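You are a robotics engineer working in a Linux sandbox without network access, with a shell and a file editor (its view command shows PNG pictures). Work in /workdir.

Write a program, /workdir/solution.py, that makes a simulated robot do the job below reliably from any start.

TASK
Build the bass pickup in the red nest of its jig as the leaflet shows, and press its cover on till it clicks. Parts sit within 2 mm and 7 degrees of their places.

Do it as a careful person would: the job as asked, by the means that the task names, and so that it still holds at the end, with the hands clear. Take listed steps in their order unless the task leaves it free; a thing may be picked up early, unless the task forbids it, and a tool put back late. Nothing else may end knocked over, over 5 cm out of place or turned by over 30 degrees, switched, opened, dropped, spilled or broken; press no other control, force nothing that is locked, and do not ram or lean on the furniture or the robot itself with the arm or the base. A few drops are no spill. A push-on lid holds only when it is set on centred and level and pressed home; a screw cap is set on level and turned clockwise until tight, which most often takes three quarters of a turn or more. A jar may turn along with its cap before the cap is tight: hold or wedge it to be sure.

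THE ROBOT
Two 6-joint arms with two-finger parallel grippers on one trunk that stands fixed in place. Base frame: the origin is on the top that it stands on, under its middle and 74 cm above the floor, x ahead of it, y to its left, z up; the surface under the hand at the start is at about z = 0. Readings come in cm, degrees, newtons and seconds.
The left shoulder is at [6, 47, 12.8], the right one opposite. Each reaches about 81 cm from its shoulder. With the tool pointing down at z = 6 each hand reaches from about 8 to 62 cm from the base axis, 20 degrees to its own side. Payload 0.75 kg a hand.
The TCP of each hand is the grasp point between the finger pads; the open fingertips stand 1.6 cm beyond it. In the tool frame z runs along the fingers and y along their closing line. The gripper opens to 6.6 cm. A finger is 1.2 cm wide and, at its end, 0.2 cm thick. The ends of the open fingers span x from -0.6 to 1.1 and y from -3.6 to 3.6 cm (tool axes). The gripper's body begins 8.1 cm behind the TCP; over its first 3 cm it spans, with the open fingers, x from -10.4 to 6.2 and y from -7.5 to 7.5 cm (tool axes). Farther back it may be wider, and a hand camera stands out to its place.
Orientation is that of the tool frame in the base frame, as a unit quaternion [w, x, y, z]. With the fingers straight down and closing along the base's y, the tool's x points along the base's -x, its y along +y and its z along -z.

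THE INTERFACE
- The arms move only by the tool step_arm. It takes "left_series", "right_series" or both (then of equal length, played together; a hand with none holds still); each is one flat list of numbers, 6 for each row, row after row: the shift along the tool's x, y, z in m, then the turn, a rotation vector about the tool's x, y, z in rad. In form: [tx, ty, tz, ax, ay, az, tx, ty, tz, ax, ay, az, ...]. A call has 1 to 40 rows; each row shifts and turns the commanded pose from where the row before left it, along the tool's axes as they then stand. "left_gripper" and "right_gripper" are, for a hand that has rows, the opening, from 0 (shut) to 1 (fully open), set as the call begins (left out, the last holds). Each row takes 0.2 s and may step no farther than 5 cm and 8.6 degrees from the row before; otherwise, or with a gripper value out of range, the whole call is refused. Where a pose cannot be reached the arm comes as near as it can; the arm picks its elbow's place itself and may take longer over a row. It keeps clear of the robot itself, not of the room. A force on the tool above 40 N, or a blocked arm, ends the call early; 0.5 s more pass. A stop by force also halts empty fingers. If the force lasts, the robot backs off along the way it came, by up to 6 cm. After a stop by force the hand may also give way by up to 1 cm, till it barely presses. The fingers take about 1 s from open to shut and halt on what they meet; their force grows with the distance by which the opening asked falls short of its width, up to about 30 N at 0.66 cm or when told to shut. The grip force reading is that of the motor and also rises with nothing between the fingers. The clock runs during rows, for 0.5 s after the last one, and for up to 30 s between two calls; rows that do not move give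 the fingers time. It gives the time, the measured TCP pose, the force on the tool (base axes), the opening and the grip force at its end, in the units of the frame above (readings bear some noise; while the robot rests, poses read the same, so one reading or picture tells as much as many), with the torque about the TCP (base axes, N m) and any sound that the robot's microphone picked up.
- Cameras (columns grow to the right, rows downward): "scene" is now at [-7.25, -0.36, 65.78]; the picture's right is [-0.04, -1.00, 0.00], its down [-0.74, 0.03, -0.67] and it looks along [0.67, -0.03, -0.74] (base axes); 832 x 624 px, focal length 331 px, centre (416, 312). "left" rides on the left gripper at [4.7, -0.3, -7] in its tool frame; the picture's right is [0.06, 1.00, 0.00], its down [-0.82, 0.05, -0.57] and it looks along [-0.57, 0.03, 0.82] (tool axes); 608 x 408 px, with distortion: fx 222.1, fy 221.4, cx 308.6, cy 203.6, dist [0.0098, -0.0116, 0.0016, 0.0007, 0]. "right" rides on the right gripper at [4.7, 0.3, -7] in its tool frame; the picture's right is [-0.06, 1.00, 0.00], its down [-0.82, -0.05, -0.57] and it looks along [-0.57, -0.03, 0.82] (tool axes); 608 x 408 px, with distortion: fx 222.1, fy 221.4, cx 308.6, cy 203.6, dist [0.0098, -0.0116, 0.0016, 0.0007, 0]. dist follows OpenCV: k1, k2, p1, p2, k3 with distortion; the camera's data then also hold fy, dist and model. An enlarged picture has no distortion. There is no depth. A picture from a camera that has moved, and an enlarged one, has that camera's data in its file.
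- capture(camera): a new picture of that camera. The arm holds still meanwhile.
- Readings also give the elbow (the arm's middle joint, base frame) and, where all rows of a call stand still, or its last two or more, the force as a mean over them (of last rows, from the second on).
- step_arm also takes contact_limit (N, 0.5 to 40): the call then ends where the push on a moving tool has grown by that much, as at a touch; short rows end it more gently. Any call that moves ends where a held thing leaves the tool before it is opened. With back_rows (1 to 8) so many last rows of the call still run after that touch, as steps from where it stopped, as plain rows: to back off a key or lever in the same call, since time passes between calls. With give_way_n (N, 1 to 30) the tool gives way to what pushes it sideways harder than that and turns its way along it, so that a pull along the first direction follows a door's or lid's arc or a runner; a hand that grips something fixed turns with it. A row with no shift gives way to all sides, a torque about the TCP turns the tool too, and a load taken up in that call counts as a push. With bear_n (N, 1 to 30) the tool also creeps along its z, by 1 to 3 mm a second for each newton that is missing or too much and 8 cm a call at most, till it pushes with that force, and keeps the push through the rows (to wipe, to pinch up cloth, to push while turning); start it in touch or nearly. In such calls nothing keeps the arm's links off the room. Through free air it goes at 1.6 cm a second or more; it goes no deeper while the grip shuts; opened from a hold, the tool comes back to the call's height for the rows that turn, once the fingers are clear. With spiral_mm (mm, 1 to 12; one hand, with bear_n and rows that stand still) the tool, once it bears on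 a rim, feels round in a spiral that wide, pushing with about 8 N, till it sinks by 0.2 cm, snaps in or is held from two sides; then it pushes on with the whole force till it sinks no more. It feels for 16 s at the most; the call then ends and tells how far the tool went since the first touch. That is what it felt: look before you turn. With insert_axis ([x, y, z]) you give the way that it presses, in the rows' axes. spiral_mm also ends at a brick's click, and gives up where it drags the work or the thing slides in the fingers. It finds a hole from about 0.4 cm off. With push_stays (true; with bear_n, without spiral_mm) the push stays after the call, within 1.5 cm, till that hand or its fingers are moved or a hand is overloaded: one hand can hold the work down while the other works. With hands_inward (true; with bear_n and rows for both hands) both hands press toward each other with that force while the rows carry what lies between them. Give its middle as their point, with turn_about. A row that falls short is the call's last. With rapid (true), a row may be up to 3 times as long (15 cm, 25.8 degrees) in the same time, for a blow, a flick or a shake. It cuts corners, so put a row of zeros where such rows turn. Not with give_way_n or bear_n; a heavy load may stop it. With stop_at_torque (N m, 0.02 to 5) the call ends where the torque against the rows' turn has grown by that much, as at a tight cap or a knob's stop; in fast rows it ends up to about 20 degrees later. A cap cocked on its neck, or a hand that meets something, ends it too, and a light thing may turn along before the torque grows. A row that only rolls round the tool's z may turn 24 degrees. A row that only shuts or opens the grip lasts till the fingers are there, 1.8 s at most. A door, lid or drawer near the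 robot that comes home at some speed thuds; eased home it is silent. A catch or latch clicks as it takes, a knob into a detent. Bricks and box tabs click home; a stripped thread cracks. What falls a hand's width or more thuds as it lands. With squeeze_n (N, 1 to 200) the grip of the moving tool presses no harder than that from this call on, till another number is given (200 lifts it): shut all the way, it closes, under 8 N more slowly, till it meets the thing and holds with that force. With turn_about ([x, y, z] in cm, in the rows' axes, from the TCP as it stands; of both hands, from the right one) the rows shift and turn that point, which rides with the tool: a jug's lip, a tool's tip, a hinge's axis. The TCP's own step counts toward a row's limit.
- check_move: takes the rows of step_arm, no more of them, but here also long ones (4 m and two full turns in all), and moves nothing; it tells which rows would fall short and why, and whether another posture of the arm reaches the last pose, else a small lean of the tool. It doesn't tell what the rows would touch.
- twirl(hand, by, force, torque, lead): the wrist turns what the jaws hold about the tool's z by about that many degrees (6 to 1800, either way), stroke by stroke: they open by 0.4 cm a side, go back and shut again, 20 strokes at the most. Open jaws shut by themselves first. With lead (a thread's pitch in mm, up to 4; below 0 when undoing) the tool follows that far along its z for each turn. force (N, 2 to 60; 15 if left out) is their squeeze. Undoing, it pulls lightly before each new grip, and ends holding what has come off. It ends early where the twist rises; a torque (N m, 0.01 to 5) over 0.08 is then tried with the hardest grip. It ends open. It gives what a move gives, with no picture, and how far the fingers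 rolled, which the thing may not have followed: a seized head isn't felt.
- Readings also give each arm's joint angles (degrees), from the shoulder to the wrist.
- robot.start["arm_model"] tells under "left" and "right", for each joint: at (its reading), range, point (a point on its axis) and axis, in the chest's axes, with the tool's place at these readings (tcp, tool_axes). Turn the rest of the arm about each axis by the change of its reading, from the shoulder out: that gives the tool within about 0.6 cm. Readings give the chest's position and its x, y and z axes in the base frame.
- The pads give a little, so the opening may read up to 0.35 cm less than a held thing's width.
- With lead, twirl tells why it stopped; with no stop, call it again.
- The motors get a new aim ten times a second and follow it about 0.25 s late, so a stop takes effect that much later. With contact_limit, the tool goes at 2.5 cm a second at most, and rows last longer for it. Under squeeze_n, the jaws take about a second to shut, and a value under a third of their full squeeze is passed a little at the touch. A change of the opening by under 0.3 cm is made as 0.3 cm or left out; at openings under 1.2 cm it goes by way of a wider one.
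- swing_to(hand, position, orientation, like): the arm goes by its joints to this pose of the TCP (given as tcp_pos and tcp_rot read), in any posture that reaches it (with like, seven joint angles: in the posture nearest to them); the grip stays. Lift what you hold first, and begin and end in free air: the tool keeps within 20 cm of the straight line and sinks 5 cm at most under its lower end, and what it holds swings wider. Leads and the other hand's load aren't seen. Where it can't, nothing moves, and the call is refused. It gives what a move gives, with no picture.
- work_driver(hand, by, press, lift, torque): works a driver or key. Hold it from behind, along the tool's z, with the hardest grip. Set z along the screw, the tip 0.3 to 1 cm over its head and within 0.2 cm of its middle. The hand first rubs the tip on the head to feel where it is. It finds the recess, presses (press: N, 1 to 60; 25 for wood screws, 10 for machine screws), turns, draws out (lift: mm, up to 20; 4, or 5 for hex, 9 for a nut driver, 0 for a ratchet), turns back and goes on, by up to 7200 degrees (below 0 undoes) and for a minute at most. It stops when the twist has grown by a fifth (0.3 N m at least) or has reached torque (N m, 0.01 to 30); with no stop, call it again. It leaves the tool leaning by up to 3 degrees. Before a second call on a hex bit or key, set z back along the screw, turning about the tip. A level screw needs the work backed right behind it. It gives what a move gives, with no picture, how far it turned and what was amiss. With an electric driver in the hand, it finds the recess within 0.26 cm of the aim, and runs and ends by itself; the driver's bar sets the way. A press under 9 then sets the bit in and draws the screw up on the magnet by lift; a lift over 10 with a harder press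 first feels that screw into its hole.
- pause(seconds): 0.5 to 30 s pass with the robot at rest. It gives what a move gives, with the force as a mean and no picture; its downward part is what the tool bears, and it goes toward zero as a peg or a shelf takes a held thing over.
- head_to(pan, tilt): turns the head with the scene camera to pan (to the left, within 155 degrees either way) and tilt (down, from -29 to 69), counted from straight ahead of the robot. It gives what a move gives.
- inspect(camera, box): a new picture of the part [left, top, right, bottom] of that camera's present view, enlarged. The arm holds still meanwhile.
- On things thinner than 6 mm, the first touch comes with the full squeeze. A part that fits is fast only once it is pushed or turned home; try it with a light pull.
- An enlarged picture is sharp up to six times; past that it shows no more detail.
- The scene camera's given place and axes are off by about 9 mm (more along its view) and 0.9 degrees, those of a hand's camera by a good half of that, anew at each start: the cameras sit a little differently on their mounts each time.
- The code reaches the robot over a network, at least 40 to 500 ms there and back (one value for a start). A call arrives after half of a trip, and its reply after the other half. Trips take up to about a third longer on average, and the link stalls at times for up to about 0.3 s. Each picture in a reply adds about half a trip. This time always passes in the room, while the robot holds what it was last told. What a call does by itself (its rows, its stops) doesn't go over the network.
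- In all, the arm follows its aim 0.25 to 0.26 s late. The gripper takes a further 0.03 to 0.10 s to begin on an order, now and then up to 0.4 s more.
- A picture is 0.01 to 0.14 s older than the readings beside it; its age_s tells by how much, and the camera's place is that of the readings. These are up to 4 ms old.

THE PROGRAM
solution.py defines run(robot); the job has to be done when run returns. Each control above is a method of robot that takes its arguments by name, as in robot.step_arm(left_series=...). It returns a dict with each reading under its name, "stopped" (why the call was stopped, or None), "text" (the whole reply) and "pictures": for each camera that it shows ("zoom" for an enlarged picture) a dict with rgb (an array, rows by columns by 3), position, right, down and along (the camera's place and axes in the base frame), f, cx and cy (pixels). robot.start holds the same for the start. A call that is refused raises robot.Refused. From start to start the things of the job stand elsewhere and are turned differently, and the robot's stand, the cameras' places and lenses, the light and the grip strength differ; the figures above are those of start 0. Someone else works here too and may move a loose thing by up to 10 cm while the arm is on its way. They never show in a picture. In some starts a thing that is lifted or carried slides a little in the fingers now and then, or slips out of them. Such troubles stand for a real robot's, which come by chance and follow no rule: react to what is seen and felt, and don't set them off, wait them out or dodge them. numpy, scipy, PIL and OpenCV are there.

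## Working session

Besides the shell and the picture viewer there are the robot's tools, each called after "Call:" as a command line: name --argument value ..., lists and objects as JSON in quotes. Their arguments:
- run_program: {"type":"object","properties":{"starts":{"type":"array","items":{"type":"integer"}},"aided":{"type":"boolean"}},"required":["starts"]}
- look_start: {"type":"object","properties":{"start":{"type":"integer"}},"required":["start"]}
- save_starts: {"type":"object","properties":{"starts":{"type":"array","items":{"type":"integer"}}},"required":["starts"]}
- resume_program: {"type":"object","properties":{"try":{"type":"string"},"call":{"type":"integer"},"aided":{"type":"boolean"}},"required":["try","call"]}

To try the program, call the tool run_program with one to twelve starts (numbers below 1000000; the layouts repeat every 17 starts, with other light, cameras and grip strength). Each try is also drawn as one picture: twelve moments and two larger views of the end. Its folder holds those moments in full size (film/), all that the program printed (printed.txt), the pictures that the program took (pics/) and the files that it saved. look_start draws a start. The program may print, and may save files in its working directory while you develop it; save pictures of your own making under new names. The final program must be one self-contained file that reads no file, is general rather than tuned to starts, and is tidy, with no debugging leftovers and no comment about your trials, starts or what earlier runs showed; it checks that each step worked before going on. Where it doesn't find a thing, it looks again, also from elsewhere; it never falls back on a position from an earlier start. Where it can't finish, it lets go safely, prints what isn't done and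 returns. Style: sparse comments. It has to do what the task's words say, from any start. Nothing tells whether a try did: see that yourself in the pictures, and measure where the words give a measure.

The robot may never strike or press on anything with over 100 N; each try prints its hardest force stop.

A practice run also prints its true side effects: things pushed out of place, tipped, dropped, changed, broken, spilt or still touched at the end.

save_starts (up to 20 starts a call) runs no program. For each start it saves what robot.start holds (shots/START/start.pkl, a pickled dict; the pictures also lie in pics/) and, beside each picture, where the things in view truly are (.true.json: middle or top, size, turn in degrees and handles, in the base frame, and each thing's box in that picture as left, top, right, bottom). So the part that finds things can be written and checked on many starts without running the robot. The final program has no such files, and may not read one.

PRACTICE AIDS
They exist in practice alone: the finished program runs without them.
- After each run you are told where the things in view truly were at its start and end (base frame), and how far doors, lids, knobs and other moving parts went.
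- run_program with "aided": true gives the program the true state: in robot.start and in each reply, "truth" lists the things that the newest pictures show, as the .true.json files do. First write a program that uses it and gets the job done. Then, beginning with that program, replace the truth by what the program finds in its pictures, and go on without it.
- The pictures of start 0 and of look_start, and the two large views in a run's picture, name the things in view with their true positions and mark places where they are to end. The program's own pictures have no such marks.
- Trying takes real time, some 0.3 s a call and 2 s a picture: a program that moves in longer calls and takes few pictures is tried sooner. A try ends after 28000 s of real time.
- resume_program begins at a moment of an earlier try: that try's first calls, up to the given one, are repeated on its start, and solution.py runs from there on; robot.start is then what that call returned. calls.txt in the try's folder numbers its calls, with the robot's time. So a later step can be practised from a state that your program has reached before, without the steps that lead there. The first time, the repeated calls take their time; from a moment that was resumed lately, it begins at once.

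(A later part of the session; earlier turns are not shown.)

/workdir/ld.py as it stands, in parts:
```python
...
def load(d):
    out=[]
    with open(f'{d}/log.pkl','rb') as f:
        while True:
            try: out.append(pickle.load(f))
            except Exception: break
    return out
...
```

```bash
cd /workdir && cat src/f_arm.py
```

```text
# The hand's frame has its origin between the fingertips, x toward the camera and z up the fingers.
HAND = pose((0.35, 0, 1.6), np.diag([1.0, -1, -1]))
WIDEST = 6.6
JOINT_LOW, JOINT_HIGH = np.array([[-110, -60, 22, -100, 18, -166], [110, 77, 160, 100, 120, 166]]) * DEG
SLACK = np.array([0.14, 0.55, 0.36, 0.14, 0.22, 0.18]) * DEG
STIFFNESS = np.array([43, 265, 227, 10, 37, 10]) * 100.0
JOINT_SETS = np.array(list(itertools.product((False, True), repeat=6)))[1:]


class Trouble(Exception):
    """A step went wrong; the job can go on after a fresh look."""


def camera_pose(picture):
    U, _, V = np.linalg.svd(np.c_[picture["right"], picture["down"], picture["along"]])
    return pose(picture["position"], U @ V)


def limits(xy, z, tilt, yaw):
    return np.sqrt(np.diag(spread(xy, z, tilt, yaw)))


WANDER = limits(0.05, 0.05, 0.1, 0.1)


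class Arm:
    """Moves a hand to true poses. Friction gives each joint a dead band, whose middle and width are tracked."""

    def __init__(self, robot, side):
        self.robot, self.side, self.heard_click = robot, side, False
        self.chain = Chain(robot.start, side)
        self.read(robot.start)
        self.command = self.chain.forward(self.q)
        self.lens = robot.start["pictures"][side]
        self.mount = inv(self.command @ HAND) @ camera_pose(self.lens)
        # Errors of the readings: six of the joints, six of the camera on the hand, three of the shoulder's place.
        self.errors = np.zeros(15)
        self.doubt = np.diag(np.r_[np.array([1.5, 1.2, 1.2, 4, 2.5, 4]) * DEG, limits(0.6, 0.6, 0.6, 0.6), [0.1] * 3] ** 2)
        # Per joint: lasting and passing shift of the dead band's middle, and its half width.
        self.band = np.c_[np.zeros((6, 2)), SLACK]
        self.band_doubt = np.array([np.diag([0.3 * s, 0, 0.25 * s]) ** 2 for s in SLACK])
        self.adrift = True

    def read(self, reply):
        self.reply = reply
        self.q = self.chain.reading(reply)
        self.width = reply[self.side + "_width"]
        self.heard_click |= any(word in str(reply.get("heard")) for word in ("snap", "click"))

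    def holds(self):
        return self.width > 0.2 and self.reply[self.side + "_grasp_force"] > 4

    def hand(self, q=None):
        T = self.chain.forward((self.q if q is None else q) + self.errors[:6]) @ HAND
        return pose(T[:3, 3] + self.errors[12:], T[:3, :3])

    def finger_hulls(self):
        return [carry(self.hand(), P) for P in finger_hulls(self.width)]

    def camera(self, q):
        return self.hand(q) @ nudge(HERE, self.errors[6:12]) @ self.mount

    def jacobian(self, q, point):
        T, J = self.chain.forward(q + self.errors[:6], True)
        return lever(point - T[:3, 3]) @ J

    def sensitivity(self, q, point):
        """How a pose that the camera sees at this point changes with the errors."""
        H = self.hand(q)
        return np.c_[self.jacobian(q, point), lever(point - H[:3, 3]) @ both(H), np.eye(6, 3)]

    def joints_for(self, H):
        q = self.chain.inverse(pose(H[:3, 3] - self.errors[12:], H[:3, :3]) @ inv(HAND)) - self.errors[:6]
        q[5] = wrap(q[5])
        return q

    def strain(self, H, bend):
        """A cost for a posture near the joints' limits, or with the elbow too straight for fine work."""
        q = self.joints_for(H)
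        spare = np.minimum(q - JOINT_LOW, JOINT_HIGH - q) - np.array([0, 1, 3, 5, 3, 5]) * DEG
        if spare.min() < 0:
            return np.inf
        return 0.3 * np.exp(-spare / (8 * DEG)).sum() + max(0, (bend - q[2]) / (8 * DEG)) ** 2

    def within_reach(self, H):
        """The pose, leant outward as far as is needed to reach it."""
        across = unit(np.cross(H[:3, 3] - self.chain.shoulder, UP))
        for _ in range(40):
            if self.joints_for(H)[2] > JOINT_LOW[2]:
                break
            H = nudge(H, np.r_[0, 0, 0, across * DEG])
        return H

    def aim(self, q, way):
        """The joint commands that hold q, or with way = 1 or -1 put a joint on the brink of moving that way."""
        out = self.chain.upper * np.sin(q[1]), self.chain.fore * np.sin(q[1] + q[2])
        sag = np.array([0, 0.032 * out[0] + 0.024 * out[1], 0.007 * out[1], 0, 0, 0]) * DEG
        return q - sag + self.band[:, 0] + self.band[:, 1] + way * (self.band[:, 2] + sag * [0, 0.42, 0, 0, 0, 0])

    def jitter(self):
        """How far each joint ends from its aim, as a rule."""
        return np.linalg.norm(np.linalg.solve(self.chain.forward(self.q, True)[1], np.diag(WANDER)), axis=1)

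    def send(self, rows, **options):
        self.read(self.robot.step_arm(**{self.side + "_series": np.ravel(rows).tolist()}, **options))
        if self.reply["stopped"]:
            self.adrift = True
            raise Trouble(self.reply["stopped"])

    def anchor(self):
        """Makes the robot's commanded pose the one that is kept here."""
        self.command, self.adrift = self.chain.forward(self.aim(self.q, 0)), False
        x, y, z, w = Rotation.from_matrix(self.command[:3, :3]).as_quat().tolist()
        try:
            self.read(self.robot.swing_to(hand=self.side, position=self.command[:3, 3].tolist(), orientation=[w, x, y, z],
                                          like=self.reply[self.side + "_joint angles"]))
        except self.robot.Refused:
            trace("anchor refused")  #DEV
            self.adrift = True

    def play(self, aims, **options):
        if self.adrift:
            self.anchor()
        rows = []
        for q in aims:
            more, self.command = rows_between(self.command, self.chain.forward(q))
            rows += more
        for first in range(0, len(rows), 40):
            self.send(rows[first:first + 40], **options)

    def drive(self, path, free=True, **options):
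        """Runs through joint readings. A move in free air also tells where the dead bands lie."""
        aims, way, start = [], np.zeros(6), self.q
        for before, q in zip([start, *path], path):
            turn = np.where(np.abs(q - before) > 0.01 * DEG, np.sign(q - before), way)
            if ((turn != way) & (np.abs(q - before) > 0.15 * DEG)).any():
                aims.append(self.aim(before, turn))
            aims.append(self.aim(q, way := turn))
        lead = aims[-1]
        self.play(aims + [lead] * (2 + (len(path) > 1)) + [self.aim(path[-1], 0)], **options)
        note("drive", side=self.side, start=start, goal=path[-1], way=way, lead=lead, end=self.q, band=self.band.copy(), n=len(path), free=free)  #DEV
        if np.abs(self.q - path[-1]).max() > 3.5 * DEG and len(path) > 1:
            trace("short", np.degrees(self.q - path[-1]))  #DEV
            self.adrift = True
            raise Trouble("the arm fell short")
        if free:
            self.learn(start, path[-1], way, lead)

    def learn(self, start, goal, way, lead):
        travel, jitter = min(3 * np.abs(goal - start)[:3].max(), 1), self.jitter()
        fade = np.array([1, 0.7 - 0.5 * travel, 1])
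        misses = lead - self.aim(self.q, way) + self.band[:, 1] * (1 - fade[1])
        self.band *= fade
        for j in range(6):
            P = self.band_doubt[j] * np.outer(fade, fade)
            P += np.diag([(0.03 + 0.1 * travel) * SLACK[j], np.sqrt(1 - fade[1] ** 2) * jitter[j], 0.01 * SLACK[j]]) ** 2
            if way[j]:
                h = np.array([1, 1, way[j]])
                stuck = (self.q[j] - start[j]) * way[j] < 0.2 * jitter[j]
                miss = misses[j] + way[j] * 0.6 * jitter[j] * stuck
                gain = P @ h / (h @ P @ h + (0.5 * jitter[j]) ** 2)
                self.band[j] += gain * np.clip(miss, -3 * jitter[j], 3 * jitter[j])
                P -= np.outer(gain, h @ P)
            self.band_doubt[j] = P

    def line(self, a, b, pace=2.5):
        A, B = self.chain.forward(a), self.chain.forward(b)
        count = int(max(norm(B[:3, 3] - A[:3, 3]) / pace, np.abs(b - a).max() / (2.8 * pace * DEG))) + 1
        path = []
        for t in np.arange(1, count) / count:
            T = A + t * (B - A)
            T[:3, 2] = unit(T[:3, 2])
            path.append(np.r_[self.chain.inverse(T)[:5], a[5] + t * (b[5] - a[5])])
        return path + [b]

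    def route(self, goals, pace=2.5):
        path = [self.q]
        for H in goals:
            path += self.line(path[-1], self.joints_for(self.within_reach(H)), pace)
        return path[1:]

    def fingers(self, opening):
        return {} if opening is None else {self.side + "_gripper": min(opening / WIDEST, 1.0)}

    def go(self, *goals, pace=2.5, opening=None):
        """Along straight lines through free air."""
        self.drive(self.route(goals, pace), **self.fingers(opening))

    def miss(self, T, U, tolerance):
        """How far the point U of the hand is from T, in tolerances."""
        return gap(T, self.hand() @ U) / tolerance

    def correct(self, T, U, tolerance, free=True):
        """One small move of the point U toward T, with as few joints as will do, since each adds its jitter."""
        miss = self.miss(T, U, tolerance)
        J = self.jacobian(self.q, (self.hand() @ U)[:3, 3]) / tolerance[:, None]
        options, jitter = [], 0.7 * self.jitter()
        for used in JOINT_SETS:
            step = np.zeros(6)
            step[used] = np.linalg.solve(J[:, used].T @ J[:, used] + np.eye(used.sum()) * 300, J[:, used].T @ miss)
            options.append((norm(miss - J @ step) ** 2 + norm(J * jitter * used) ** 2, step))
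        self.drive([self.q + min(options, key=lambda option: option[0])[1]], free)

    def trim(self, T, tolerance, U=HERE, tries=8):
        for k in range(tries):
            if norm(self.miss(T, U, tolerance)) < 1 + 0.08 * k:
                break
            self.correct(T, U, tolerance)
        trace("  trim", k, self.miss(T, U, tolerance) * tolerance * [10, 10, 10, 57, 57, 57], level=2)  #DEV

    def sink(self, T, U=HERE, stride=0.35, way=UP):
        """Lowers the point U to T in light steps, and tells how much height is left where it is held up."""
        stalls = 0
        for _ in range(int(((self.hand() @ U)[2, 3] - T[2, 3]) / stride * 2) + 5):
            left = (self.hand() @ U)[2, 3] - T[2, 3]
            if left < 0.05 or stalls == 2:
                break
            step = min(left + 0.06 * stalls, stride)
            self.correct(lifted(T, left - step, way), U, limits(0.035, 0.05, 0.8, 0.4), free=False)
            gone = left + T[2, 3] - (self.hand() @ U)[2, 3]
            stalls = stalls + 1 if gone < 0.25 * step else 0
            trace("  sink", step, gone, gap(self.hand() @ U, T)[:2] * 10, level=2)  #DEV
        return (self.hand() @ U)[2, 3] - T[2, 3]

    def grip(self, opening, squeeze=15):
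        self.send(np.zeros((7, 6)), squeeze_n=squeeze, **self.fingers(opening))

    def push(self, force):
        """Presses straight down with about this many newtons, or up to the robot's own limit, and lets up again."""
        torque = self.jacobian(self.q, self.hand()[:3, 3])[2] * -force
        start = self.aim(self.q, np.sign(torque) * [0, 1, 1, 0, 0, 0])
        with contextlib.suppress(Trouble):
            self.play([start + t * torque / STIFFNESS for t in (0, 0.2, 0.4, 0.6, 0.8, 1, 1, 1, 1)])
        trace(" pushed", force, self.hand()[:3, 3], np.array(self.reply[self.side + "_ft_force"]), self.heard_click, self.reply["stopped"])  #DEV
        self.play([self.aim(self.q, 0)] * 2)

    def look(self, points, margin=25, least=170):
        """An enlarged picture of these points, with the fingers masked."""
        eye = carry(inv(self.camera(self.q)), points)
        uv = eye[:, :2] / np.maximum(eye[:, 2:], 1) * self.lens["f"] + [self.lens["cx"], self.lens["cy"]]
        size = np.array(self.lens["rgb"].shape[1::-1])
        low, high = np.clip(uv.min(0) - margin, 0, size), np.clip(uv.max(0) + margin, 0, size)
        span = size * np.clip(((high - low) / size).max(), least / size[0], 1)
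        low = np.clip((low + high - span) / 2, 0, size - span)
        box = np.r_[low, low + span].astype(int).tolist()
        view = View(self.robot.inspect(camera=self.side, box=box)["pictures"]["zoom"], self.camera(self.q))
        view.free = ~view.blot(self.finger_hulls(), 4)
        note("look", side=self.side, q=self.q, camera=view.camera, hand=self.hand(), width=self.width)  #DEV
        return view
```

```bash
cd /workdir && cat src/i_plan.py src/e_kin.py
```

```text
# ---------------------------------------------------------------- planning grasps and paths

# Grips per shape: turn of the closing line, width, heights of the fingertips and shifts from the middle, with costs.
GRIPS = {
    BASE: [(0, 4.8, {0.27: 0}, {0: 0, 0.8: 0.3, 1.5: 0.6, 2.5: 1.5})],
    MAGNET: [(0, 1.19, {0.42: 0}, {0: 0, 1: 0.4, 2: 1.2})],
    SPACER: [(0, 0.495, {0.42: 0}, {0: 0, 1: 0.2, 2: 0.6, 2.6: 1.2}), (90, 6.0, {0.42: 1.5, 0.2: 1.6}, {0: 0, 0.25: 0.3})],
    COIL: [(0, 2.3, {0.5: 0, 0.88: 0.6}, {0: 0, 1: 0.4, 2: 1.0, 2.8: 1.8})],
    POLE: [(0, 0.95, {1.15: 0, 1.45: 0.5}, {0: 0, 0.2: 0.6})],
    COVER: [(0, 5.3, {1.0: 0, 1.55: 0.5}, {0: 0, 1: 0.3, 2: 0.9, 3: 1.8})]}
SQUEEZES = {BASE: 30, COIL: 24, MAGNET: 24}
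LEANS = (0, 8, 16, 25, 35, 55)
SPARES = ((1.0, 0), (0.6, 0.4), (0.35, 1.0))
TURN_OVER = rot([np.pi, 0, 0])
BODY = np.array([[x, y, z] for x in (-3.5, 0, 3.5) for y in np.linspace(-7.5, 7.5, 7) for z in (9.7, 13)]
                + [[x, y, z] for x, low in ((-10.4, 10.5), (-8, 9.7), (-5.5, 9.7), (6.2, 8.5)) for y in (-2.8, 0, 2.8)
                   for z in (low, 13.5)]
                + [[x, y, z] for x in (-3, 3) for y in (-3, 3) for z in (17, 21)])


@functools.cache
def finger_points(opening):
    corners = np.vstack(finger_hulls(opening, (0, 0.3, 0.7, 1.2, 2, 3, 4.2, 5.5))).reshape(-1, 4, 3)
    return np.vstack([corners[:, a] + t * (corners[:, b] - corners[:, a])
                      for a, b in ((0, 3), (1, 2)) for t in (0, 0.25, 0.5, 0.75, 1)])


@functools.cache
def grasps(shape):
    """Cost, width and pose of the hand in the part's frame, the best first."""
    found = []
    for turn, width, tips, shifts in GRIPS[shape]:
        for (tip, a), (shift, b), lean in itertools.product(tips.items(), shifts.items(), LEANS):
            if lean * DEG < 0.3 + 2 * (shape.solids[-1][1] - tip - 0.25) * (shape is not BASE) or shape is SPACER:
                for x, angle in itertools.product({shift, -shift}, {lean * DEG, -lean * DEG}):
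                    G = pose((x - 0.15 * np.sin(angle), 0, tip + 0.5 * abs(np.sin(angle))), about_y(angle))
                    cost = a + b + lean / (25 if shape is POLE else 12) * (1.3 if angle > 0 else 1)
                    found.append((cost, width, flat(0, 0, 0, turn * DEG) @ G))
    return sorted(found, key=lambda grasp: grasp[0])


def likenesses(shape, T):
    """The poses that look the same as T."""
    turns = [flat(0, 0, 0, a) for a in np.linspace(0, 2 * np.pi, 16 if shape is POLE else 2, endpoint=False)]
    if lean_of(T) > 1:
        turns += [U @ pose(UP * shape.size[2], TURN_OVER) for U in turns]
    return [T @ U for U in turns]


def tightness(room):
    return np.inf if room < -0.04 else 3.0 * np.exp(-room / 0.13)


class Room:
    """What a hand has to keep clear of."""

    def __init__(self, placed, survey, arms, failures):
        self.placed, self.survey, self.failures = placed, survey, failures
        self.inverses = [inv(T) for _, T in placed]
        self.middles = np.array([T[:3, 3] for _, T in placed])
        self.radii = np.array([norm(shape.size) / 2 + 2.5 for shape, _ in placed])
        self.columns = [((0, 0), 3.0, 99), ((0, 0), 5.5, 2)]
        for arm in arms:
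            self.columns += [(arm.chain.shoulder[:2], 6.5, 16), (arm.chain.shoulder[:2], 10.5, 1.5)]

    def gaps(self, P):
        """How far the points are beside and above each solid near them."""
        pairs = [(np.linalg.norm(P[:, :2] - middle, axis=1) - radius, P[:, 2] - top) for middle, radius, top in self.columns]
        off = np.linalg.norm(np.maximum(0, np.maximum(P.min(0) - self.middles, self.middles - P.max(0))), axis=1)
        for k in np.flatnonzero(off < self.radii):
            Q = carry(self.inverses[k], P)
            pairs += [(outline.distance(Q[:, :2]), np.abs(Q[:, 2] - top / 2) - top / 2)
                      for outline, top in self.placed[k][0].solids]
        return np.hstack(pairs)

    def distance(self, P):
        return self.gaps(P).max(0).min()

    def cost(self, H, opening, drops=(0.0,)):
        """The cost of having the hand at H, or at the best of some heights above it, and that height."""
        fingers, body = carry(H, finger_points(opening)), carry(H, BODY)
        if fingers[:, 2].min() < 0.03:
            return np.inf, 0.0
        beside, above = self.gaps(fingers)
        beside, above = beside[beside < 1], above[beside < 1]
        cost, drop = min((tightness(beside[above + drop < 0.05].min(initial=1)) + 2 * drop, drop) for drop in drops)
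        if cost < np.inf:
            cost += tightness((min(self.distance(body), body[:, 2].min()) - 0.5) / 4)
            cost += 20 * self.survey.crowded(np.vstack([fingers, body])).mean() ** 0.5
            cost += sum(np.abs(H - F)[:3].max(0) @ [4, 4, 4, 1.5] < 1 for F in self.failures)
        return cost, drop

    def passage(self, H, opening, load):
        """The cost of passing through a pose at speed."""
        P = carry(H, np.vstack([*finger_hulls(opening), BODY, load]))
        return 3 * max(0, 1.2 - self.distance(P)) + 20 * self.survey.crowded(P - UP).mean() ** 0.5


class Move:
    """A part's way in one grasp G to an end pose, which is a seat or a spot on the table. taken is its pose in the
    hand as it was gripped, play how far it may be from that, and held where it was last seen in the hand."""

    def __init__(self, cost, arm, G, width, part, start, opening, end, seat):
        self.cost, self.arm, self.G, self.width, self.part = cost, arm, G, width, part
        self.turn, self.opening, self.end, self.seat = inv(part.T) @ start, opening, end, seat
        self.shape, self.held = part.shape, inv(G)
        self.taken, self.play = self.held, np.array([0.06, 0.02, 0.04, 0.3 * DEG, 0.6 * DEG, 0.3 * DEG])


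def loose_by(width):
    return min(max(width + 0.5, 1.25), WIDEST)


def cheapest(arm, poses, G, bend, rate, bound):
    """The pose, of some given as (cost, pose), that is best to hold in the grasp G: its cost, itself, and what else
    rate gives besides the cost of the hand's pose."""
    best = (np.inf, None, None)
    poses = [(cost, T, T @ G) for cost, T in poses if cost < bound]
    poses = [(cost + 3 * abs(H[2, 1]) + arm.strain(H, bend * DEG), T, H) for cost, T, H in poses if H[2, 2] > 0.5]
    for strain, T, H in sorted(poses, key=lambda item: item[0]):
        if strain > min(bound, best[0] - 0.05):
            break
        cost, detail = rate(H)
        if strain + cost < best[0]:
            best = (strain + cost, T, detail)
    return best


def best_move(arms, rooms, ends, seat=None, bound=30.0):
    """The cheapest way to bring one of some parts, each given with the room round it, to one of the ends."""
    best, drops, bend = None, seat.drops if seat else (0.0,), 52 if seat else 42
    shape = next(iter(rooms)).shape
    for (grip, width, G), arm in itertools.product(grasps(shape), arms):
        if seat and lean_of(G) > 40 * DEG:
            continue
        openings = [(min(max(width + spare, 1.2 - extra / 4), WIDEST), extra) for spare, extra in SPARES]
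        put = None
        for part, room in rooms.items():
            def rate(H):
                return min((room.cost(H, opening)[0] + extra, opening) for opening, extra in openings)

            if put is None:
                put = cheapest(arm, ends, G, bend, lambda H: room.cost(H, loose_by(width), drops), bound - grip)
            take = cheapest(arm, [(0, T) for T in likenesses(shape, part.T)], G, 38, rate, bound - grip - put[0])
            if grip + put[0] + take[0] < bound - 0.05:
                bound = grip + put[0] + take[0]
                best = Move(bound, arm, G, width, part, *take[1:], put[1], seat)
    return best

# ---------------------------------------------------------------- the arms

class Chain:
    """An arm's kinematics. Joints: azimuth, upper arm from upright, elbow, forearm roll, wrist pitch, twist."""
    JOINTS = [0, 1, 3, 4, 5, 6]
    ROUNDING = np.r_[[0.004] * 3, [0.035 * DEG] * 9]

    def __init__(self, start, side):
        model = start["arm_model"][side]
        points = np.array([*model["point"], model["tcp"]]) + np.round(start["chest position"], 1)
        self.side, self.shoulder = side, points[1]
        self.upper, self.fore, self.hand = (norm(points[a] - points[b]) for a, b in ((1, 3), (3, 5), (5, 7)))
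        q = self.inverse(pose(points[7], np.transpose(model["tool_axes"])))
        self.sense = np.sign((self.forward(q, True)[1][3:].T * np.array(model["axis"])[self.JOINTS]).sum(1)) * DEG
        self.zero = q - self.sense * np.array(model["at"])[self.JOINTS]

    def reading(self, reply):
        """The joint angles that best fit all the rounded readings."""
        q = self.zero + self.sense * np.array(reply[self.side + "_joint angles"])[self.JOINTS]
        w, x, y, z = reply[self.side + "_tcp_rot"]
        T, J = self.forward(q, True)
        miss = gap(pose(reply[self.side + "_tcp_pos"], Rotation.from_quat([x, y, z, w]).as_matrix()), T)
        A, b = np.vstack([J, np.eye(6)]) / self.ROUNDING[:, None], np.r_[miss, np.zeros(6)] / self.ROUNDING
        return q + np.linalg.lstsq(A, b, rcond=None)[0]

    def forward(self, q, jacobian=False):
        turned = about_z(q[0])
        elbow = self.shoulder + self.upper * turned @ about_y(q[1])[:, 2]
        forearm = turned @ about_y(q[1] + q[2])
        wrist = elbow + self.fore * forearm[:, 2]
        bent = forearm @ about_z(q[3]) @ about_y(q[4])
        T = pose(wrist + self.hand * bent[:, 2], bent @ about_z(q[5]))
        if not jacobian:
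            return T
        axes = np.array([UP, turned[:, 1], turned[:, 1], forearm[:, 2], bent[:, 1], bent[:, 2]])
        levers = T[:3, 3] - np.array([self.shoulder, self.shoulder, elbow, wrist, wrist, wrist])
        return T, np.c_[np.cross(axes, levers), axes].T

    def inverse(self, T):
        w = T[:3, 3] - self.hand * T[:3, 2] - self.shoulder
        bend = np.arccos(np.clip((w @ w - self.upper ** 2 - self.fore ** 2) / (2 * self.upper * self.fore), -1, 1))
        fold = np.arctan2(self.fore * np.sin(bend), self.upper + self.fore * np.cos(bend))
        azimuth, lean = np.arctan2(w[1], w[0]), np.arctan2(np.hypot(w[0], w[1]), w[2]) - fold
        R = (about_z(azimuth) @ about_y(lean + bend)).T @ T[:3, :3]
        return np.array([azimuth, lean, bend, np.arctan2(R[1, 2], R[0, 2]), np.arccos(np.clip(R[2, 2], -1, 1)),
                         np.arctan2(R[2, 1], -R[2, 0])])


def rows_between(A, B):
    """Rows from A to B, rounded as the robot rounds them, and the pose at which they end."""
    rows = []
    for left in range(int(max(norm(B[:3, 3] - A[:3, 3]) / 4.8, norm(gap(B, A)[3:]) / (8.3 * DEG))) + 1, 0, -1):
        rest = inv(A) @ B
        rows.append(np.round(np.r_[rest[:3, 3] / 100, rotvec(rest)] / left, 4))
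        A = A @ pose(rows[-1][:3] * 100, rot(rows[-1][3:]))
    return rows, A
```

```bash
cd /workdir && sed -n 75,96p runs/018_start8/calls.txt | cut -c1-260; cat ld.py; cat src/dev.py src/dev2.py
```

```text
75 168.0 s step_arm
76 174.0 s step_arm
77 174.3 s inspect
78 180.6 s step_arm
79 181.6 s swing_to
80 186.4 s step_arm
81 187.7 s head_to
82 188.0 s inspect
83 188.5 s inspect
84 189.0 s inspect
85 189.4 s inspect
86 189.9 s inspect
87 190.4 s inspect
88 205.2 s step_arm
89 205.5 s inspect
90 207.0 s step_arm
91 208.1 s swing_to
92 213.1 s step_arm
93 214.4 s head_to
94 214.7 s inspect
95 215.2 s inspect
96 215.7 s inspect
import pickle,cv2,numpy as np,glob
np.set_printoptions(precision=2,suppress=True,linewidth=200)
def load(d):
    out=[]
    with open(f'{d}/log.pkl','rb') as f:
        while True:
            try: out.append(pickle.load(f))
            except Exception: break
    return out
def pic(d,e):
    p=dict(list(e[3]['pictures'].values())[0]); p['rgb']=cv2.imread(f"{d}/{p['file']}")[:,:,::-1].copy(); p['n']=e[0]; return p
def show(name,ims,cols=2,scale=1.0):
    ims=[cv2.resize(i,None,fx=scale,fy=scale,interpolation=cv2.INTER_AREA) if scale!=1 else i for i in ims]
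    h=max(i.shape[0] for i in ims); w=max(i.shape[1] for i in ims); rows=(len(ims)+cols-1)//cols
    W=np.zeros((h*rows,w*cols,3),np.uint8)
    for k,i in enumerate(ims):
        if i.ndim==2: i=np.dstack([i]*3)
        W[(k//cols)*h:(k//cols)*h+i.shape[0],(k%cols)*w:(k%cols)*w+i.shape[1]]=i
    cv2.imwrite(f'/workdir/v/{name}.png',W[:,:,::-1])
import pickle as _pickle, cv2 as _cv2
class Logged:
    """Development wrapper: records every call and picture."""
    def __init__(s, robot):
        s._r = robot; s.start = robot.start; s.Refused = robot.Refused; s.log = []; s.n = 0; s.tag = ''; s.truth = []
        s._f = open('log.pkl', 'wb'); s._put('start', {}, robot.start)
    def _put(s, name, k, r):
        q = {a: b for a, b in r.items() if a != 'pictures'}; q['pictures'] = {}
        for c, p in r.get('pictures', {}).items():
            q['pictures'][c] = {a: b for a, b in p.items() if a != 'rgb'}
            q['pictures'][c]['file'] = f'p{s.n:04d}_{c}.jpg'
            _cv2.imwrite(f'p{s.n:04d}_{c}.jpg', p['rgb'][:, :, ::-1], [1, 97, _cv2.IMWRITE_JPEG_SAMPLING_FACTOR, _cv2.IMWRITE_JPEG_SAMPLING_FACTOR_444])
            p['n'] = s.n
        if r.get('truth'): s.truth = r['truth']
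        _pickle.dump((s.n, name, k, q, s.tag), s._f); s._f.flush(); s.n += 1
    def note(s, name, data):
        _pickle.dump((s.n, 'note', name, data, s.tag), s._f); s._f.flush()
    def __getattr__(s, name):
        def call(**k):
            r = getattr(s._r, name)(**k); s._put(name, k, r); return r
        return call

LOUD = 1
_R = None
def trace(*a, level=1):
    s = ' '.join(np.array2string(np.asarray(x, float), precision=2, suppress_small=True, separator=' ') if isinstance(x, np.ndarray)
                 else f'{x:.2f}' if isinstance(x, float) else str(x) for x in a)
    if _R is not None:
        with open('trace.txt', 'a') as f: f.write(f'{_R.n:4d} {s}\n')
    if level < LOUD: print(s)
def note(name, **data):
    if _R is not None: _R.note(name, data)
def true_near(p):
    if _R is None or not _R.truth: return ''
    t = min([t for t in _R.truth if 'centre' in t], key=lambda t: norm(np.array(t['centre']) - p))
    return f"TRUE {t['name']} {(np.array(t['centre']) - p).round(2).tolist()} tilt {t.get('tilt')}"
_run = run
def run(robot):
    global _R
    import time, traceback
    _R = Logged(robot); t0 = time.time()
    try: _run(_R)
    except Exception:
        trace(traceback.format_exc()); print(traceback.format_exc()[-600:])
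    print(f'calls {_R.n} real {time.time()-t0:.0f}s cpu {time.process_time():.0f}s')
```

View /workdir/runs/018_start8/film.png

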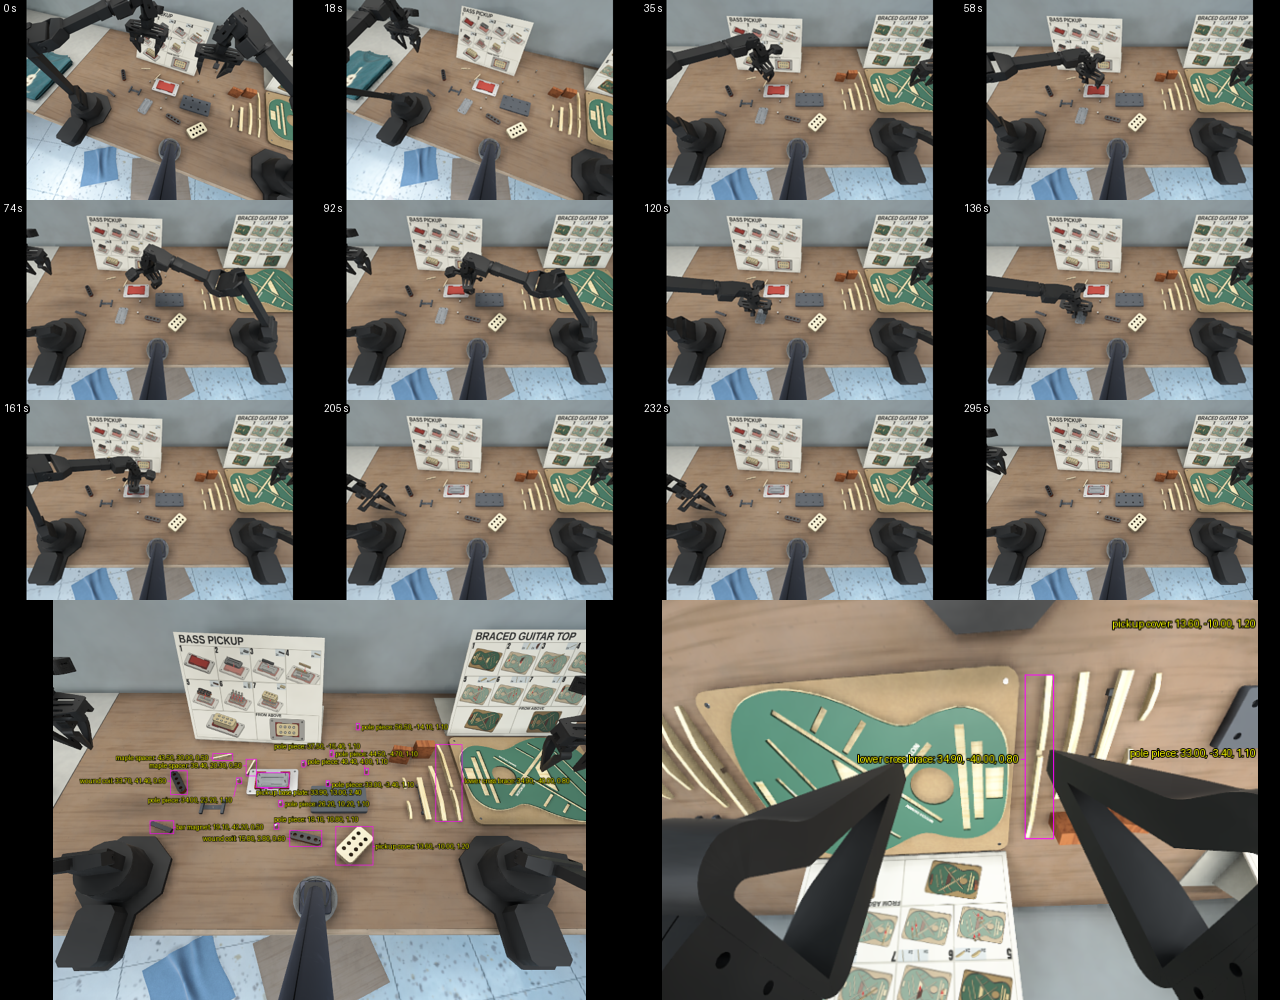

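```bash
cd /workdir && cat > q1.py <<'E'
from ld import *
import sys
L=load(sys.argv[1])
lo,hi=int(sys.argv[2]),int(sys.argv[3])
for e in L:
    if lo<=e[0]<=hi:
        if e[1]=='note':
            if e[2]=='drive': print('   drive goal',np.degrees(e[3]['goal']),'end',np.degrees(e[3]['end']))
        else:
            print(e[0],e[1],{k:(len(v)//6 if 'series' in k else v) for k,v in e[2].items()})
            if e[1]!='inspect': print('     ',e[3]['text'][:int(sys.argv[4]) if len(sys.argv)>4 else 700].replace('\n',' | '))
E
python3 q1.py runs/018_start8 100 103 1200
```

```text
100 step_arm {'left_series': 21, 'left_gripper': 0.33181818181818185}
      time: 232.0 | left_tcp_pos: [19.86, 44.26, 6.6] | left_tcp_rot: [-0.248, -0.559, 0.774, -0.165] | left_ft_force: [3.3, 2.0, -1.7] | left_ft_torque: [-0.13, 0.14, -0.07] | left_width: 2.2 | left_grasp_force: 0.2 | left_joint angles: [-23.8, -16.1, 0.0, 148.6, 24.9, 74.8, 35.3] | left_elbow: [3.58, 45.9, 43.29] | right_tcp_pos: [22.36, -50.17, 24.1] | right_tcp_rot: [-0.004, 0.032, 0.999, -0.005] | right_ft_force: [-0.2, 0.6, -0.2] | right_ft_torque: [0.02, 0.04, -0.03] | right_width: 6.59 | right_grasp_force: 0.1 | right_joint angles: [-10.1, -36.4, 0.0, 119.5, -0.7, 97.3, -6.6] | right_elbow: [-6.81, -44.7, 40.51] | left joints allow a turn about the tool's z of: [210.0, -140.0] | chest position: [-0.0, 0.0, 12.81] | chest axes: [[1.0, 0.0, 0.0], [0.0, 1.0, 0.0], [0.0, 0.0, 1.0]] | head pan, tilt: [0.1, 59.9]
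   drive goal [ 23.57  -5.07 137.43 -25.02  74.78 -35.54] end [ 23.84  -4.96 137.35 -24.87  74.87 -35.36]
101 inspect {'camera': 'left', 'box': [170, 77, 430, 252]}
102 step_arm {'left_series': 7}
      time: 234.0 | left_tcp_pos: [19.81, 44.17, 4.9] | left_tcp_rot: [-0.243, -0.558, 0.776, -0.165] | left_ft_force: [0.4, 1.1, 3.9] | left_ft_torque: [-0.05, 0.14, -0.09] | left_width: 2.2 | left_grasp_force: 0.1 | left_joint angles: [-23.6, -13.4, 0.0, 150.4, 25.6, 70.2, 33.0] | left_elbow: [4.91, 46.51, 43.4] | left hand out of reach, approached as far as the arm can: row 3 (row 3: the arm would meet the robot's body; short by 2.0 cm and 0.0 degrees) | right_tcp_pos: [22.36, -50.17, 24.1] | right_tcp_rot: [-0.004, 0.032, 0.999, -0.005] | right_ft_force: [-1.2, 0.0, -0.5] | right_ft_torque: [-0.01, 0.0, 0.0] | right_width: 6.59 | right_grasp_force: 0.2 | right_joint angles: [-10.1, -36.3, 0.0, 119.5, -0.7, 97.3, -6.6] | right_elbow: [-6.81, -44.7, 40.51] | left joints allow a turn about the tool's z of: [0.0, -10.0] | chest position: [-0.0, 0.0, 12.81] | chest axes: [[1.0, 0.0, 0.0], [0.0, 1.0, 0.0], [0.0, 0.0, 1.0]] | head pan, tilt: [0.1, 59.9]
   drive goal [ 23.53   3.03 140.44 -26.73  64.73 -30.55] end [ 23.6   -2.22 139.2  -25.6   70.17 -33.11]
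103 swing_to {'hand': 'left', 'position': [20.05627981247088, 44.2077648724129, 5.077935760573528], 'orientation': [-0.2344351299882021, -0.5573725660731772, 0.7786130981312613, -0.1677427668630014], 'like': [-23.6, -13.4, 0.0, 150.4, 25.6, 70.2, 33.0]}
      time: 235.1 | left_tcp_pos: [19.85, 44.17, 4.86] | left_tcp_rot: [-0.242, -0.557, 0.777, -0.165] | left_ft_force: [2.8, 1.6, -2.3] | left_ft_torque: [-0.06, 0.03, -0.01] | left_width: 2.2 | left_grasp_force: 0.1 | left_joint angles: [-23.5, -13.4, 0.0, 150.4, 25.7, 70.0, 33.0] | left_elbow: [4.91, 46.51, 43.4] | right_tcp_pos: [22.36, -50.17, 24.1] | right_tcp_rot: [-0.004, 0.032, 0.999, -0.005] | right_ft_force: [0.1, -0.6, -0.4] | right_ft_torque: [-0.01, 0.01, 0.0] | right_width: 6.59 | right_grasp_force: 0.0 | right_joint angles: [-10.1, -36.3, 0.0, 119.5, -0.7, 97.3, -6.6] | right_elbow: [-6.81, -44.7, 40.51] | chest position: [-0.0, 0.0, 12.81] | chest axes: [[1.0, 0.0, 0.0], [0.0, 1.0, 0.0], [0.0, 0.0, 1.0]] | head pan, tilt: [0.1, 59.9]
```

```bash
cd /workdir && grep -l check_move runs/*/calls.txt | head; cat src/c_models.py | head -130; cat build.py; cat pl.py
```

```text
runs/010_start0/calls.txt
PLATE_TOP, NEST_FLOOR, NEST_TOP = 0.76, 1.38, 1.71
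FLANGE, GROOVE_FLOOR, BASE_TOP, PIN_TOP = 0.24, 0.25, 0.55, 1.9
BAR_HEIGHT, COIL_HEIGHT, POLE_HEIGHT, COVER_HEIGHT = 0.9, 1.2, 2.1, 2.3
POLE_RADIUS, ROW, SIDE_GROOVE = 0.475, 1.2, 1.99
HOLES = (-2.85, -0.95, 0.95, 2.85)


def jig_shape():
    s = Shape("jig", 14.93, 9.1, NEST_TOP, 0.25)
    s.block(Outline(14.93, 9.1, 0.77), 0, PLATE_TOP, foot=0)
    outer, inner, floor = Outline(10.21, 5.99), Outline(9.66, 5.45), Outline(8, 5.4)
    s.fill(outer, NEST_TOP)
    s.fill(inner, NEST_FLOOR, 0.025)
    s.fill(Outline(4.42, 7), PLATE_TOP, 0.025)
    s.fill(floor, NEST_FLOOR)
    for outline, low, high, keep in ((outer, PLATE_TOP, NEST_TOP, lambda p: np.abs(p[:, 0]) > 2.35),
                                     (inner, NEST_FLOOR, NEST_TOP, lambda p: np.abs(p[:, 0]) > 2.35),
                                     (floor, PLATE_TOP, NEST_FLOOR, lambda p: np.abs(p[:, 0]) < 2.0)):
        s.edge(outline, high, keep=keep)
        s.edge(outline, low, 0.6, high - low, keep)
    s.uprights(outer, PLATE_TOP, NEST_TOP)
    s.solids.append((floor, NEST_FLOOR))
    for x in SIDES:
        s.solids.append((Outline(2.9, 6.0, 0, 3.66 * x), NEST_TOP))
        for y in SIDES:
            s.edge(circle(0.36, 6.415 * x, 3.607 * y), PLATE_TOP + 0.03, 0.4)
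            s.add(np.array([[2.21 * x, v * y, NEST_TOP] for v in (2.8, 2.86, 2.92)]), [0, 1, 0], 1.0)
    return s


def rack_shape():
    s = Shape("rack", 15.95, 8.45, 1.4, 0.25)
    s.block(Outline(15.94, 8.44, 0.5), 0, 1.4, rim=0.6, foot=0)
    for x in (-6, -2, 2, 6):
        for y in SIDES:
            s.edge(circle(0.515, x, 2.25 * y), 1.4)
    return s


def rest_shape():
    s = Shape("rest", 6.8, 4.3, 1.0)
    s.block(Outline(5.2, 1.2), 0, 0.2, foot=0)
    for x in SIDES:
        s.block(Outline(0.8, 4.3, 0, 3.0 * x), 0, 1.0, foot=0.6)
    return s


def base_shape():
    s = Shape("base plate", 9.5, 5.28, PIN_TOP)
    s.block(Outline(9.48, 5.26, 1.0), 0, FLANGE, foot=0)
    s.block(Outline(9.0, 4.77, 0.82), FLANGE, BASE_TOP, rim=0.7, foot=0.4)
    s.pocket(Outline(6.69, 1.28), GROOVE_FLOOR, BASE_TOP, foot=0.5)
    for y in SIDES:
        s.pocket(Outline(6.09, 0.575, 0, 0, SIDE_GROOVE * y), GROOVE_FLOOR, BASE_TOP, foot=0.5)
        for x in SIDES:
            pin = circle(0.16, 3.9 * x, ROW * y)
            s.fill(pin, 1.85)
            s.solids.append((pin, PIN_TOP))
            s.uprights(pin, BASE_TOP + 0.2, 1.65, 0.6)
    return s


def bar_shape(name, length, width, height):
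    s = Shape(name, length, width, height, 0.12)
    s.block(Outline(length, width), 0, height, foot=0.6)
    s.uprights(Outline(length, width), 0, height, 0.6)
    return s


def coil_shape():
    s = Shape("coil", 8.8, 2.3, COIL_HEIGHT)
    s.block(Outline(8.79, 2.3, 1.15), 0, COIL_HEIGHT, foot=0.4)
    for x in HOLES:
        s.pocket(circle(0.51, x), 0, COIL_HEIGHT, foot=0)
    for x in SIDES:
        s.pocket(circle(0.195, 3.9 * x), 0, COIL_HEIGHT, rim=0.7, foot=0)
    return s


def pole_shape():
    s = Shape("pole piece", 0.95, 0.95, POLE_HEIGHT, 0.07)
    s.solids.append((circle(POLE_RADIUS), POLE_HEIGHT))
    s.fill(circle(POLE_RADIUS), POLE_HEIGHT - 0.1)
    s.fill(circle(0.39), POLE_HEIGHT)
    s.edge(circle(0.39), POLE_HEIGHT)
    s.edge(circle(POLE_RADIUS), POLE_HEIGHT - 0.115)
    s.edge(circle(POLE_RADIUS), 0.115, 0.6, 1.9)
    s.uprights(circle(POLE_RADIUS), 0.1, POLE_HEIGHT - 0.1, 0.6)
    return s


def cover_shape():
    s = Shape("cover", 9.5, 5.3, COVER_HEIGHT)
    s.block(Outline(9.5, 5.28, 1.05), 0, COVER_HEIGHT, foot=0.5)
    s.uprights(Outline(9.5, 5.28, 1.05), 0, COVER_HEIGHT)
    for x in HOLES:
        for y in SIDES:
            s.pocket(circle(0.542, x, ROW * y), COVER_HEIGHT - 0.14, COVER_HEIGHT, foot=0)
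    return s


def finger_shape(opening):
    """Silhouette lines of the fingers in the hand's frame: origin between the tips, x to the camera, z up."""
    s = Shape("fingers", 1, 1, 0.01)
    lines = (((0.5, 0, 0), (-0.5, 0, 0), 0.12, 0.88, 12), ((0.5, 0.154, 0), (0.905, 1.042, 2), 0.03, 1, 24),
             ((-0.5, 0, 0), (-1.176, 0.185, 2), 0.05, 1, 24), ((0.5, 0, 0), (0.5, 0.154, 0), 0.35, 0.65, 3))
    for y in SIDES:
        for a, b, first, last, count in lines:
            a, b = ((np.array(p) + [0, opening / 2 - 0.008, 0]) * [1, y, 1] for p in (a, b))
            s.add(a + (b - a) * np.linspace(first, last, count)[:, None], unit(b - a), 1.0)
    return s


JIG, RACK, REST = jig_shape(), rack_shape(), rest_shape()
BASE, COIL, POLE, COVER = base_shape(), coil_shape(), pole_shape(), cover_shape()
MAGNET = bar_shape("magnet", 6.57, 1.18, BAR_HEIGHT)
SPACER = bar_shape("spacer", 5.98, 0.5, BAR_HEIGHT)



def finger_hulls(opening, heights=(0, 2, 5.5)):
    """Corners of the two fingers at some heights above their tips, in the hand's frame."""
    corners = [[x, opening / 2 + y, z] for z in heights
               for x, y in ((0.5 + 0.2 * z, 0.154 + 0.444 * z), (0.5 + 0.2 * z, 0),
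                            (-0.5 - 0.34 * z, 0.09 * z), (-0.5 - 0.34 * z, 0.154 + 0.3 * z))]
    return [np.array(corners) * [1, side, 1] for side in SIDES]

import glob,sys,re
final=len(sys.argv)>1 and sys.argv[1]=='final'
src=''.join(open(f).read() for f in sorted(glob.glob('/workdir/src/[a-z]_*.py')))
if final:
    src=''.join(l for l in src.splitlines(True) if not l.rstrip().endswith('#DEV'))
    src=re.sub(r'\n{4,}','\n\n\n',src).rstrip()+'\n'
else:
    src+=open('/workdir/src/dev.py').read()+open('/workdir/src/dev2.py').read()
    for f in sys.argv[1:]: src+=open(f).read()
open('/workdir/solution.py','w').write(src)
compile(src,'solution.py','exec'); print(len(src.splitlines()),'lines')
# offline planner test on surveyed layouts
import sys,time,pickle
from sv import *
import geo
geo.trace=lambda *a,level=1: print('   ',*[np.round(x,2) if isinstance(x,(float,np.ndarray)) else x for x in a]) if level<1 else None
geo.note=lambda *a,**k:None
class R: pass
def job_of(r):
    s=int(r.split('start')[1])%17
    rb=R(); rb.start=pickle.load(open(f'shots/{s}/start.pkl','rb')); job=Job(rb); job.rig=Rig([job.head,*job.arms])
    T,truth=tiles_of(r); job.given=cam_of(T[0]); job.survey=Survey(mosaic(T),job.given); job.find_jig(); job.find_parts(job.head,job.given,job.survey); return job
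if __name__=='__main__':
  for r in [RUNS[int(k)] if k.isdigit() else k for k in sys.argv[1:]] or RUNS:
    job=job_of(r); print(r,job.jig.T[:3,3],len(job.things)); out=[]
    for k in range(30):
        if not job.vacant(): break
        t0=time.time(); seat=job.vacant()[0]
        try: mv=job.next_move()
        except Trouble as e: out.append(f'!!{e}'); seat.found=seat.place(); continue
        g=(gap(mv.G,HERE)*[1,1,1,57,57,57])
        out.append(f"{'' if mv.seat else 'RELAY '}{mv.shape.name[:3]} {mv.arm.side[0]} {mv.cost:.1f}"+(f" L{g[4]:.0f}" if abs(g[4])>1 else '')+(f" {mv.part.T[:2,3].round(0)}>{mv.end[:2,3].round(0)}" if not mv.seat else '')+(f' ({time.time()-t0:.0f}s)' if time.time()-t0>5 else ''))
        job.things.remove(mv.part)
        if mv.seat: seat.found=seat.place()
        else: job.things.append(Thing(mv.shape,mv.end,None,True))
    print(' | '.join(out))
```

```bash
cd /workdir && grep -v "^ *[0-9]*   " runs/018_start5/trace.txt | cut -c1-200 | tail -62
```

```text
  71  sight base plate 0.83 531 0.04 [0.22 0.12 0.63 0.08 0.68 0.07]
  73  sight base plate 0.83 530 0.61 [ 0.34  0.14  0.27 -0.07  0.02 -0.  ]
  80  at grasp [-0.68  0.55  0.05  0.81  0.44  0.01]
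  81  gripped 4.68 33.00 [-0.45  0.93 -0.04  0.81  0.37  0.  ]
  82  travel 0.63 3 6.30
  84  sight jig 0.89 233 1.17 [ 0.3   0.06  0.45  0.15 -0.1   0.06]
  86  sight jig 0.86 330 0.72 [ 0.1   0.23  0.3   0.15 -0.06  0.05]
  88  sunk base plate 0.35 0.00 [ 0.44 -0.34  3.54  0.07 -0.1  -0.19]
  90  sight jig 0.88 314 1.42 [ 0.5  -0.09  0.28  0.05 -0.19  0.02]
  95  sunk base plate 0.04 0.00 [-0.09 -0.21  0.41  0.34  0.23 -0.15]
  97  travel 0.63 3 6.30
  99  sight jig 0.77 489 1.85 [ 0.29  0.16 -0.09  0.06 -0.49  0.  ]
  99 CHECK base plate True 0.75 0.09 0.77 0.04 TRUE pickup base plate [-0.52, -0.17, 0.09] tilt 0
  99 MOVE magnet left 0.09 [19.9 13.8 -0. ] [34.4  3.1] G [0.  0.4 0.  0. ] 2.19
  99  travel 0.63 3 6.33
 101  sight magnet 0.76 151 2.71 [ 0.55 -0.24 -1.    0.27  0.19 -0.08]
 101  sight magnet 0.79 152 0.94 [ 0.14  0.07 -1.43  2.77  2.44 -0.08]
 103  sight magnet 0.02 151 0.03 [ 0.06  0.   -0.07  0.01 -0.02 -0.01]
 103 TROUBLE the magnet is not where it was
 111 found rack 1 of 1 [ 28.2 -16.4   0.1   0.9]
 111 found cover 1 of 1 [ 15.4 -28.5  -0.    0.9]
 111 found coil 2 of 2 [32.5 27.9 -0.   0.9] [35.8 20.2 -0.1  0.9]
 111 found rest 1 of 1 [25.8 19.6 -0.1  0.7]
 111 found magnet 1 of 1 [22.4  4.9  0.1  0.9]
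 111 found spacer 2 of 2 [ 17.1 -13.6  -0.    0.8] [ 28.6 -30.3  -0.1   0.8]
 111 found pole piece 8 of 8 [43.5  8.4  0.   0.8] [42.2 14.4  0.   0.7] [46.3 -5.8  0.   0.7] [26.6  2.4  0.   0.7] [22.6 -6.4  0.   0.7] [18.5 -7.2  0.   0.7] [14.9  1.4  0.   0.6] [29.3  6.6  0.5  
 111 MOVE magnet left 0.06 [22.4  4.9  0. ] [34.5  3.1] G [0.  0.4 0.  0. ] 2.19
 111  travel 0.63 3 21.91
 113  sight magnet 0.75 153 1.75 [ 0.39  0.33 -0.81 -0.07  0.19 -0.02]
 113  sight magnet 0.85 152 5.61 [  0.86   1.27 -10.33  -1.75   1.8    0.12]
 115  sight magnet 0.62 152 3.96 [-0.23  0.52 -0.12 -0.09  0.15  0.31]
 118  at grasp [ 0.58 -0.95 -0.05  0.48  0.26  0.13]
 119  gripped 1.10 21.90 [ 0.68 -0.95  0.05  0.47  0.25  0.13]
 120  travel 0.63 3 6.30
 121 TROUBLE stopped in row 7 (left hand): the held thing left the tool; the commanded pose is now the measured one
 124  travel 0.63 3 21.93
 126  sight jig 0.83 502 1.79 [ 0.22  0.09 -0.4   0.15 -0.41 -0.02]
 126 CHECK magnet False 0.08 0.89 0.79 -0.20 TRUE pickup base plate [-0.55, -0.12, 0.35] tilt 0
 134 found rack 1 of 1 [ 28.2 -16.4   0.1   0.9]
 134 found cover 1 of 1 [ 15.4 -28.5  -0.    0.9]
 134 found coil 2 of 2 [32.5 27.9 -0.   0.9] [35.9 20.2 -0.1  0.9]
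 134 found rest 1 of 1 [25.8 19.6 -0.1  0.7]
 134 found magnet 1 of 1 [21.8  6.1  0.6  0.9]
 134 found spacer 2 of 2 [ 17.1 -13.6  -0.    0.8] [ 28.7 -30.3  -0.1   0.8]
 134 found pole piece 8 of 8 [43.5  8.4  0.   0.8] [42.2 14.4  0.   0.8] [46.3 -5.8  0.   0.7] [26.6  2.4  0.   0.7] [22.6 -6.4  0.   0.7] [18.5 -7.2  0.   0.7] [14.9  1.4  0.   0.6] [29.3  6.6  0.5  
 134 TROUBLE there is no way to get the magnet to its place
 141 found rack 1 of 1 [ 28.2 -16.4   0.1   0.9]
 141 found cover 1 of 1 [ 15.4 -28.5  -0.    0.9]
 141 found coil 2 of 2 [32.5 27.9 -0.   0.9] [35.9 20.2 -0.1  0.9]
 141 found rest 1 of 1 [25.8 19.6 -0.1  0.7]
 141 found magnet 1 of 1 [21.8  6.1  0.6  0.9]
 141 found spacer 2 of 2 [ 17.1 -13.6  -0.    0.8] [ 28.7 -30.3  -0.1   0.8]
 141 found pole piece 8 of 8 [43.5  8.4  0.   0.8] [46.3 -5.8  0.   0.7] [42.2 14.4  0.   0.7] [26.6  2.4  0.   0.7] [22.6 -6.4  0.   0.7] [18.5 -7.2  0.   0.7] [14.9  1.4  0.   0.6] [29.3  6.6  0.5  
 141 TROUBLE there is no way to get the magnet to its place
 148 found rack 1 of 1 [ 28.2 -16.4   0.1   0.9]
 148 found cover 1 of 1 [ 15.4 -28.4  -0.    0.9]
 148 found coil 2 of 2 [32.5 27.9 -0.   0.9] [35.9 20.2 -0.1  0.9]
 148 found rest 1 of 1 [25.8 19.6 -0.1  0.7]
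 148 found magnet 1 of 1 [21.8  6.1  0.6  0.9]
 148 found spacer 2 of 2 [ 17.1 -13.6  -0.    0.8] [ 28.7 -30.3  -0.1   0.8]
 148 found pole piece 8 of 8 [43.5  8.4  0.   0.8] [46.3 -5.8  0.   0.7] [42.2 14.4  0.   0.7] [26.6  2.4  0.   0.7] [22.6 -6.4  0.   0.7] [18.5 -7.2 -0.   0.7] [14.9  1.4  0.   0.6] [29.3  6.6  0.5  
 148 TROUBLE there is no way to get the magnet to its place
```

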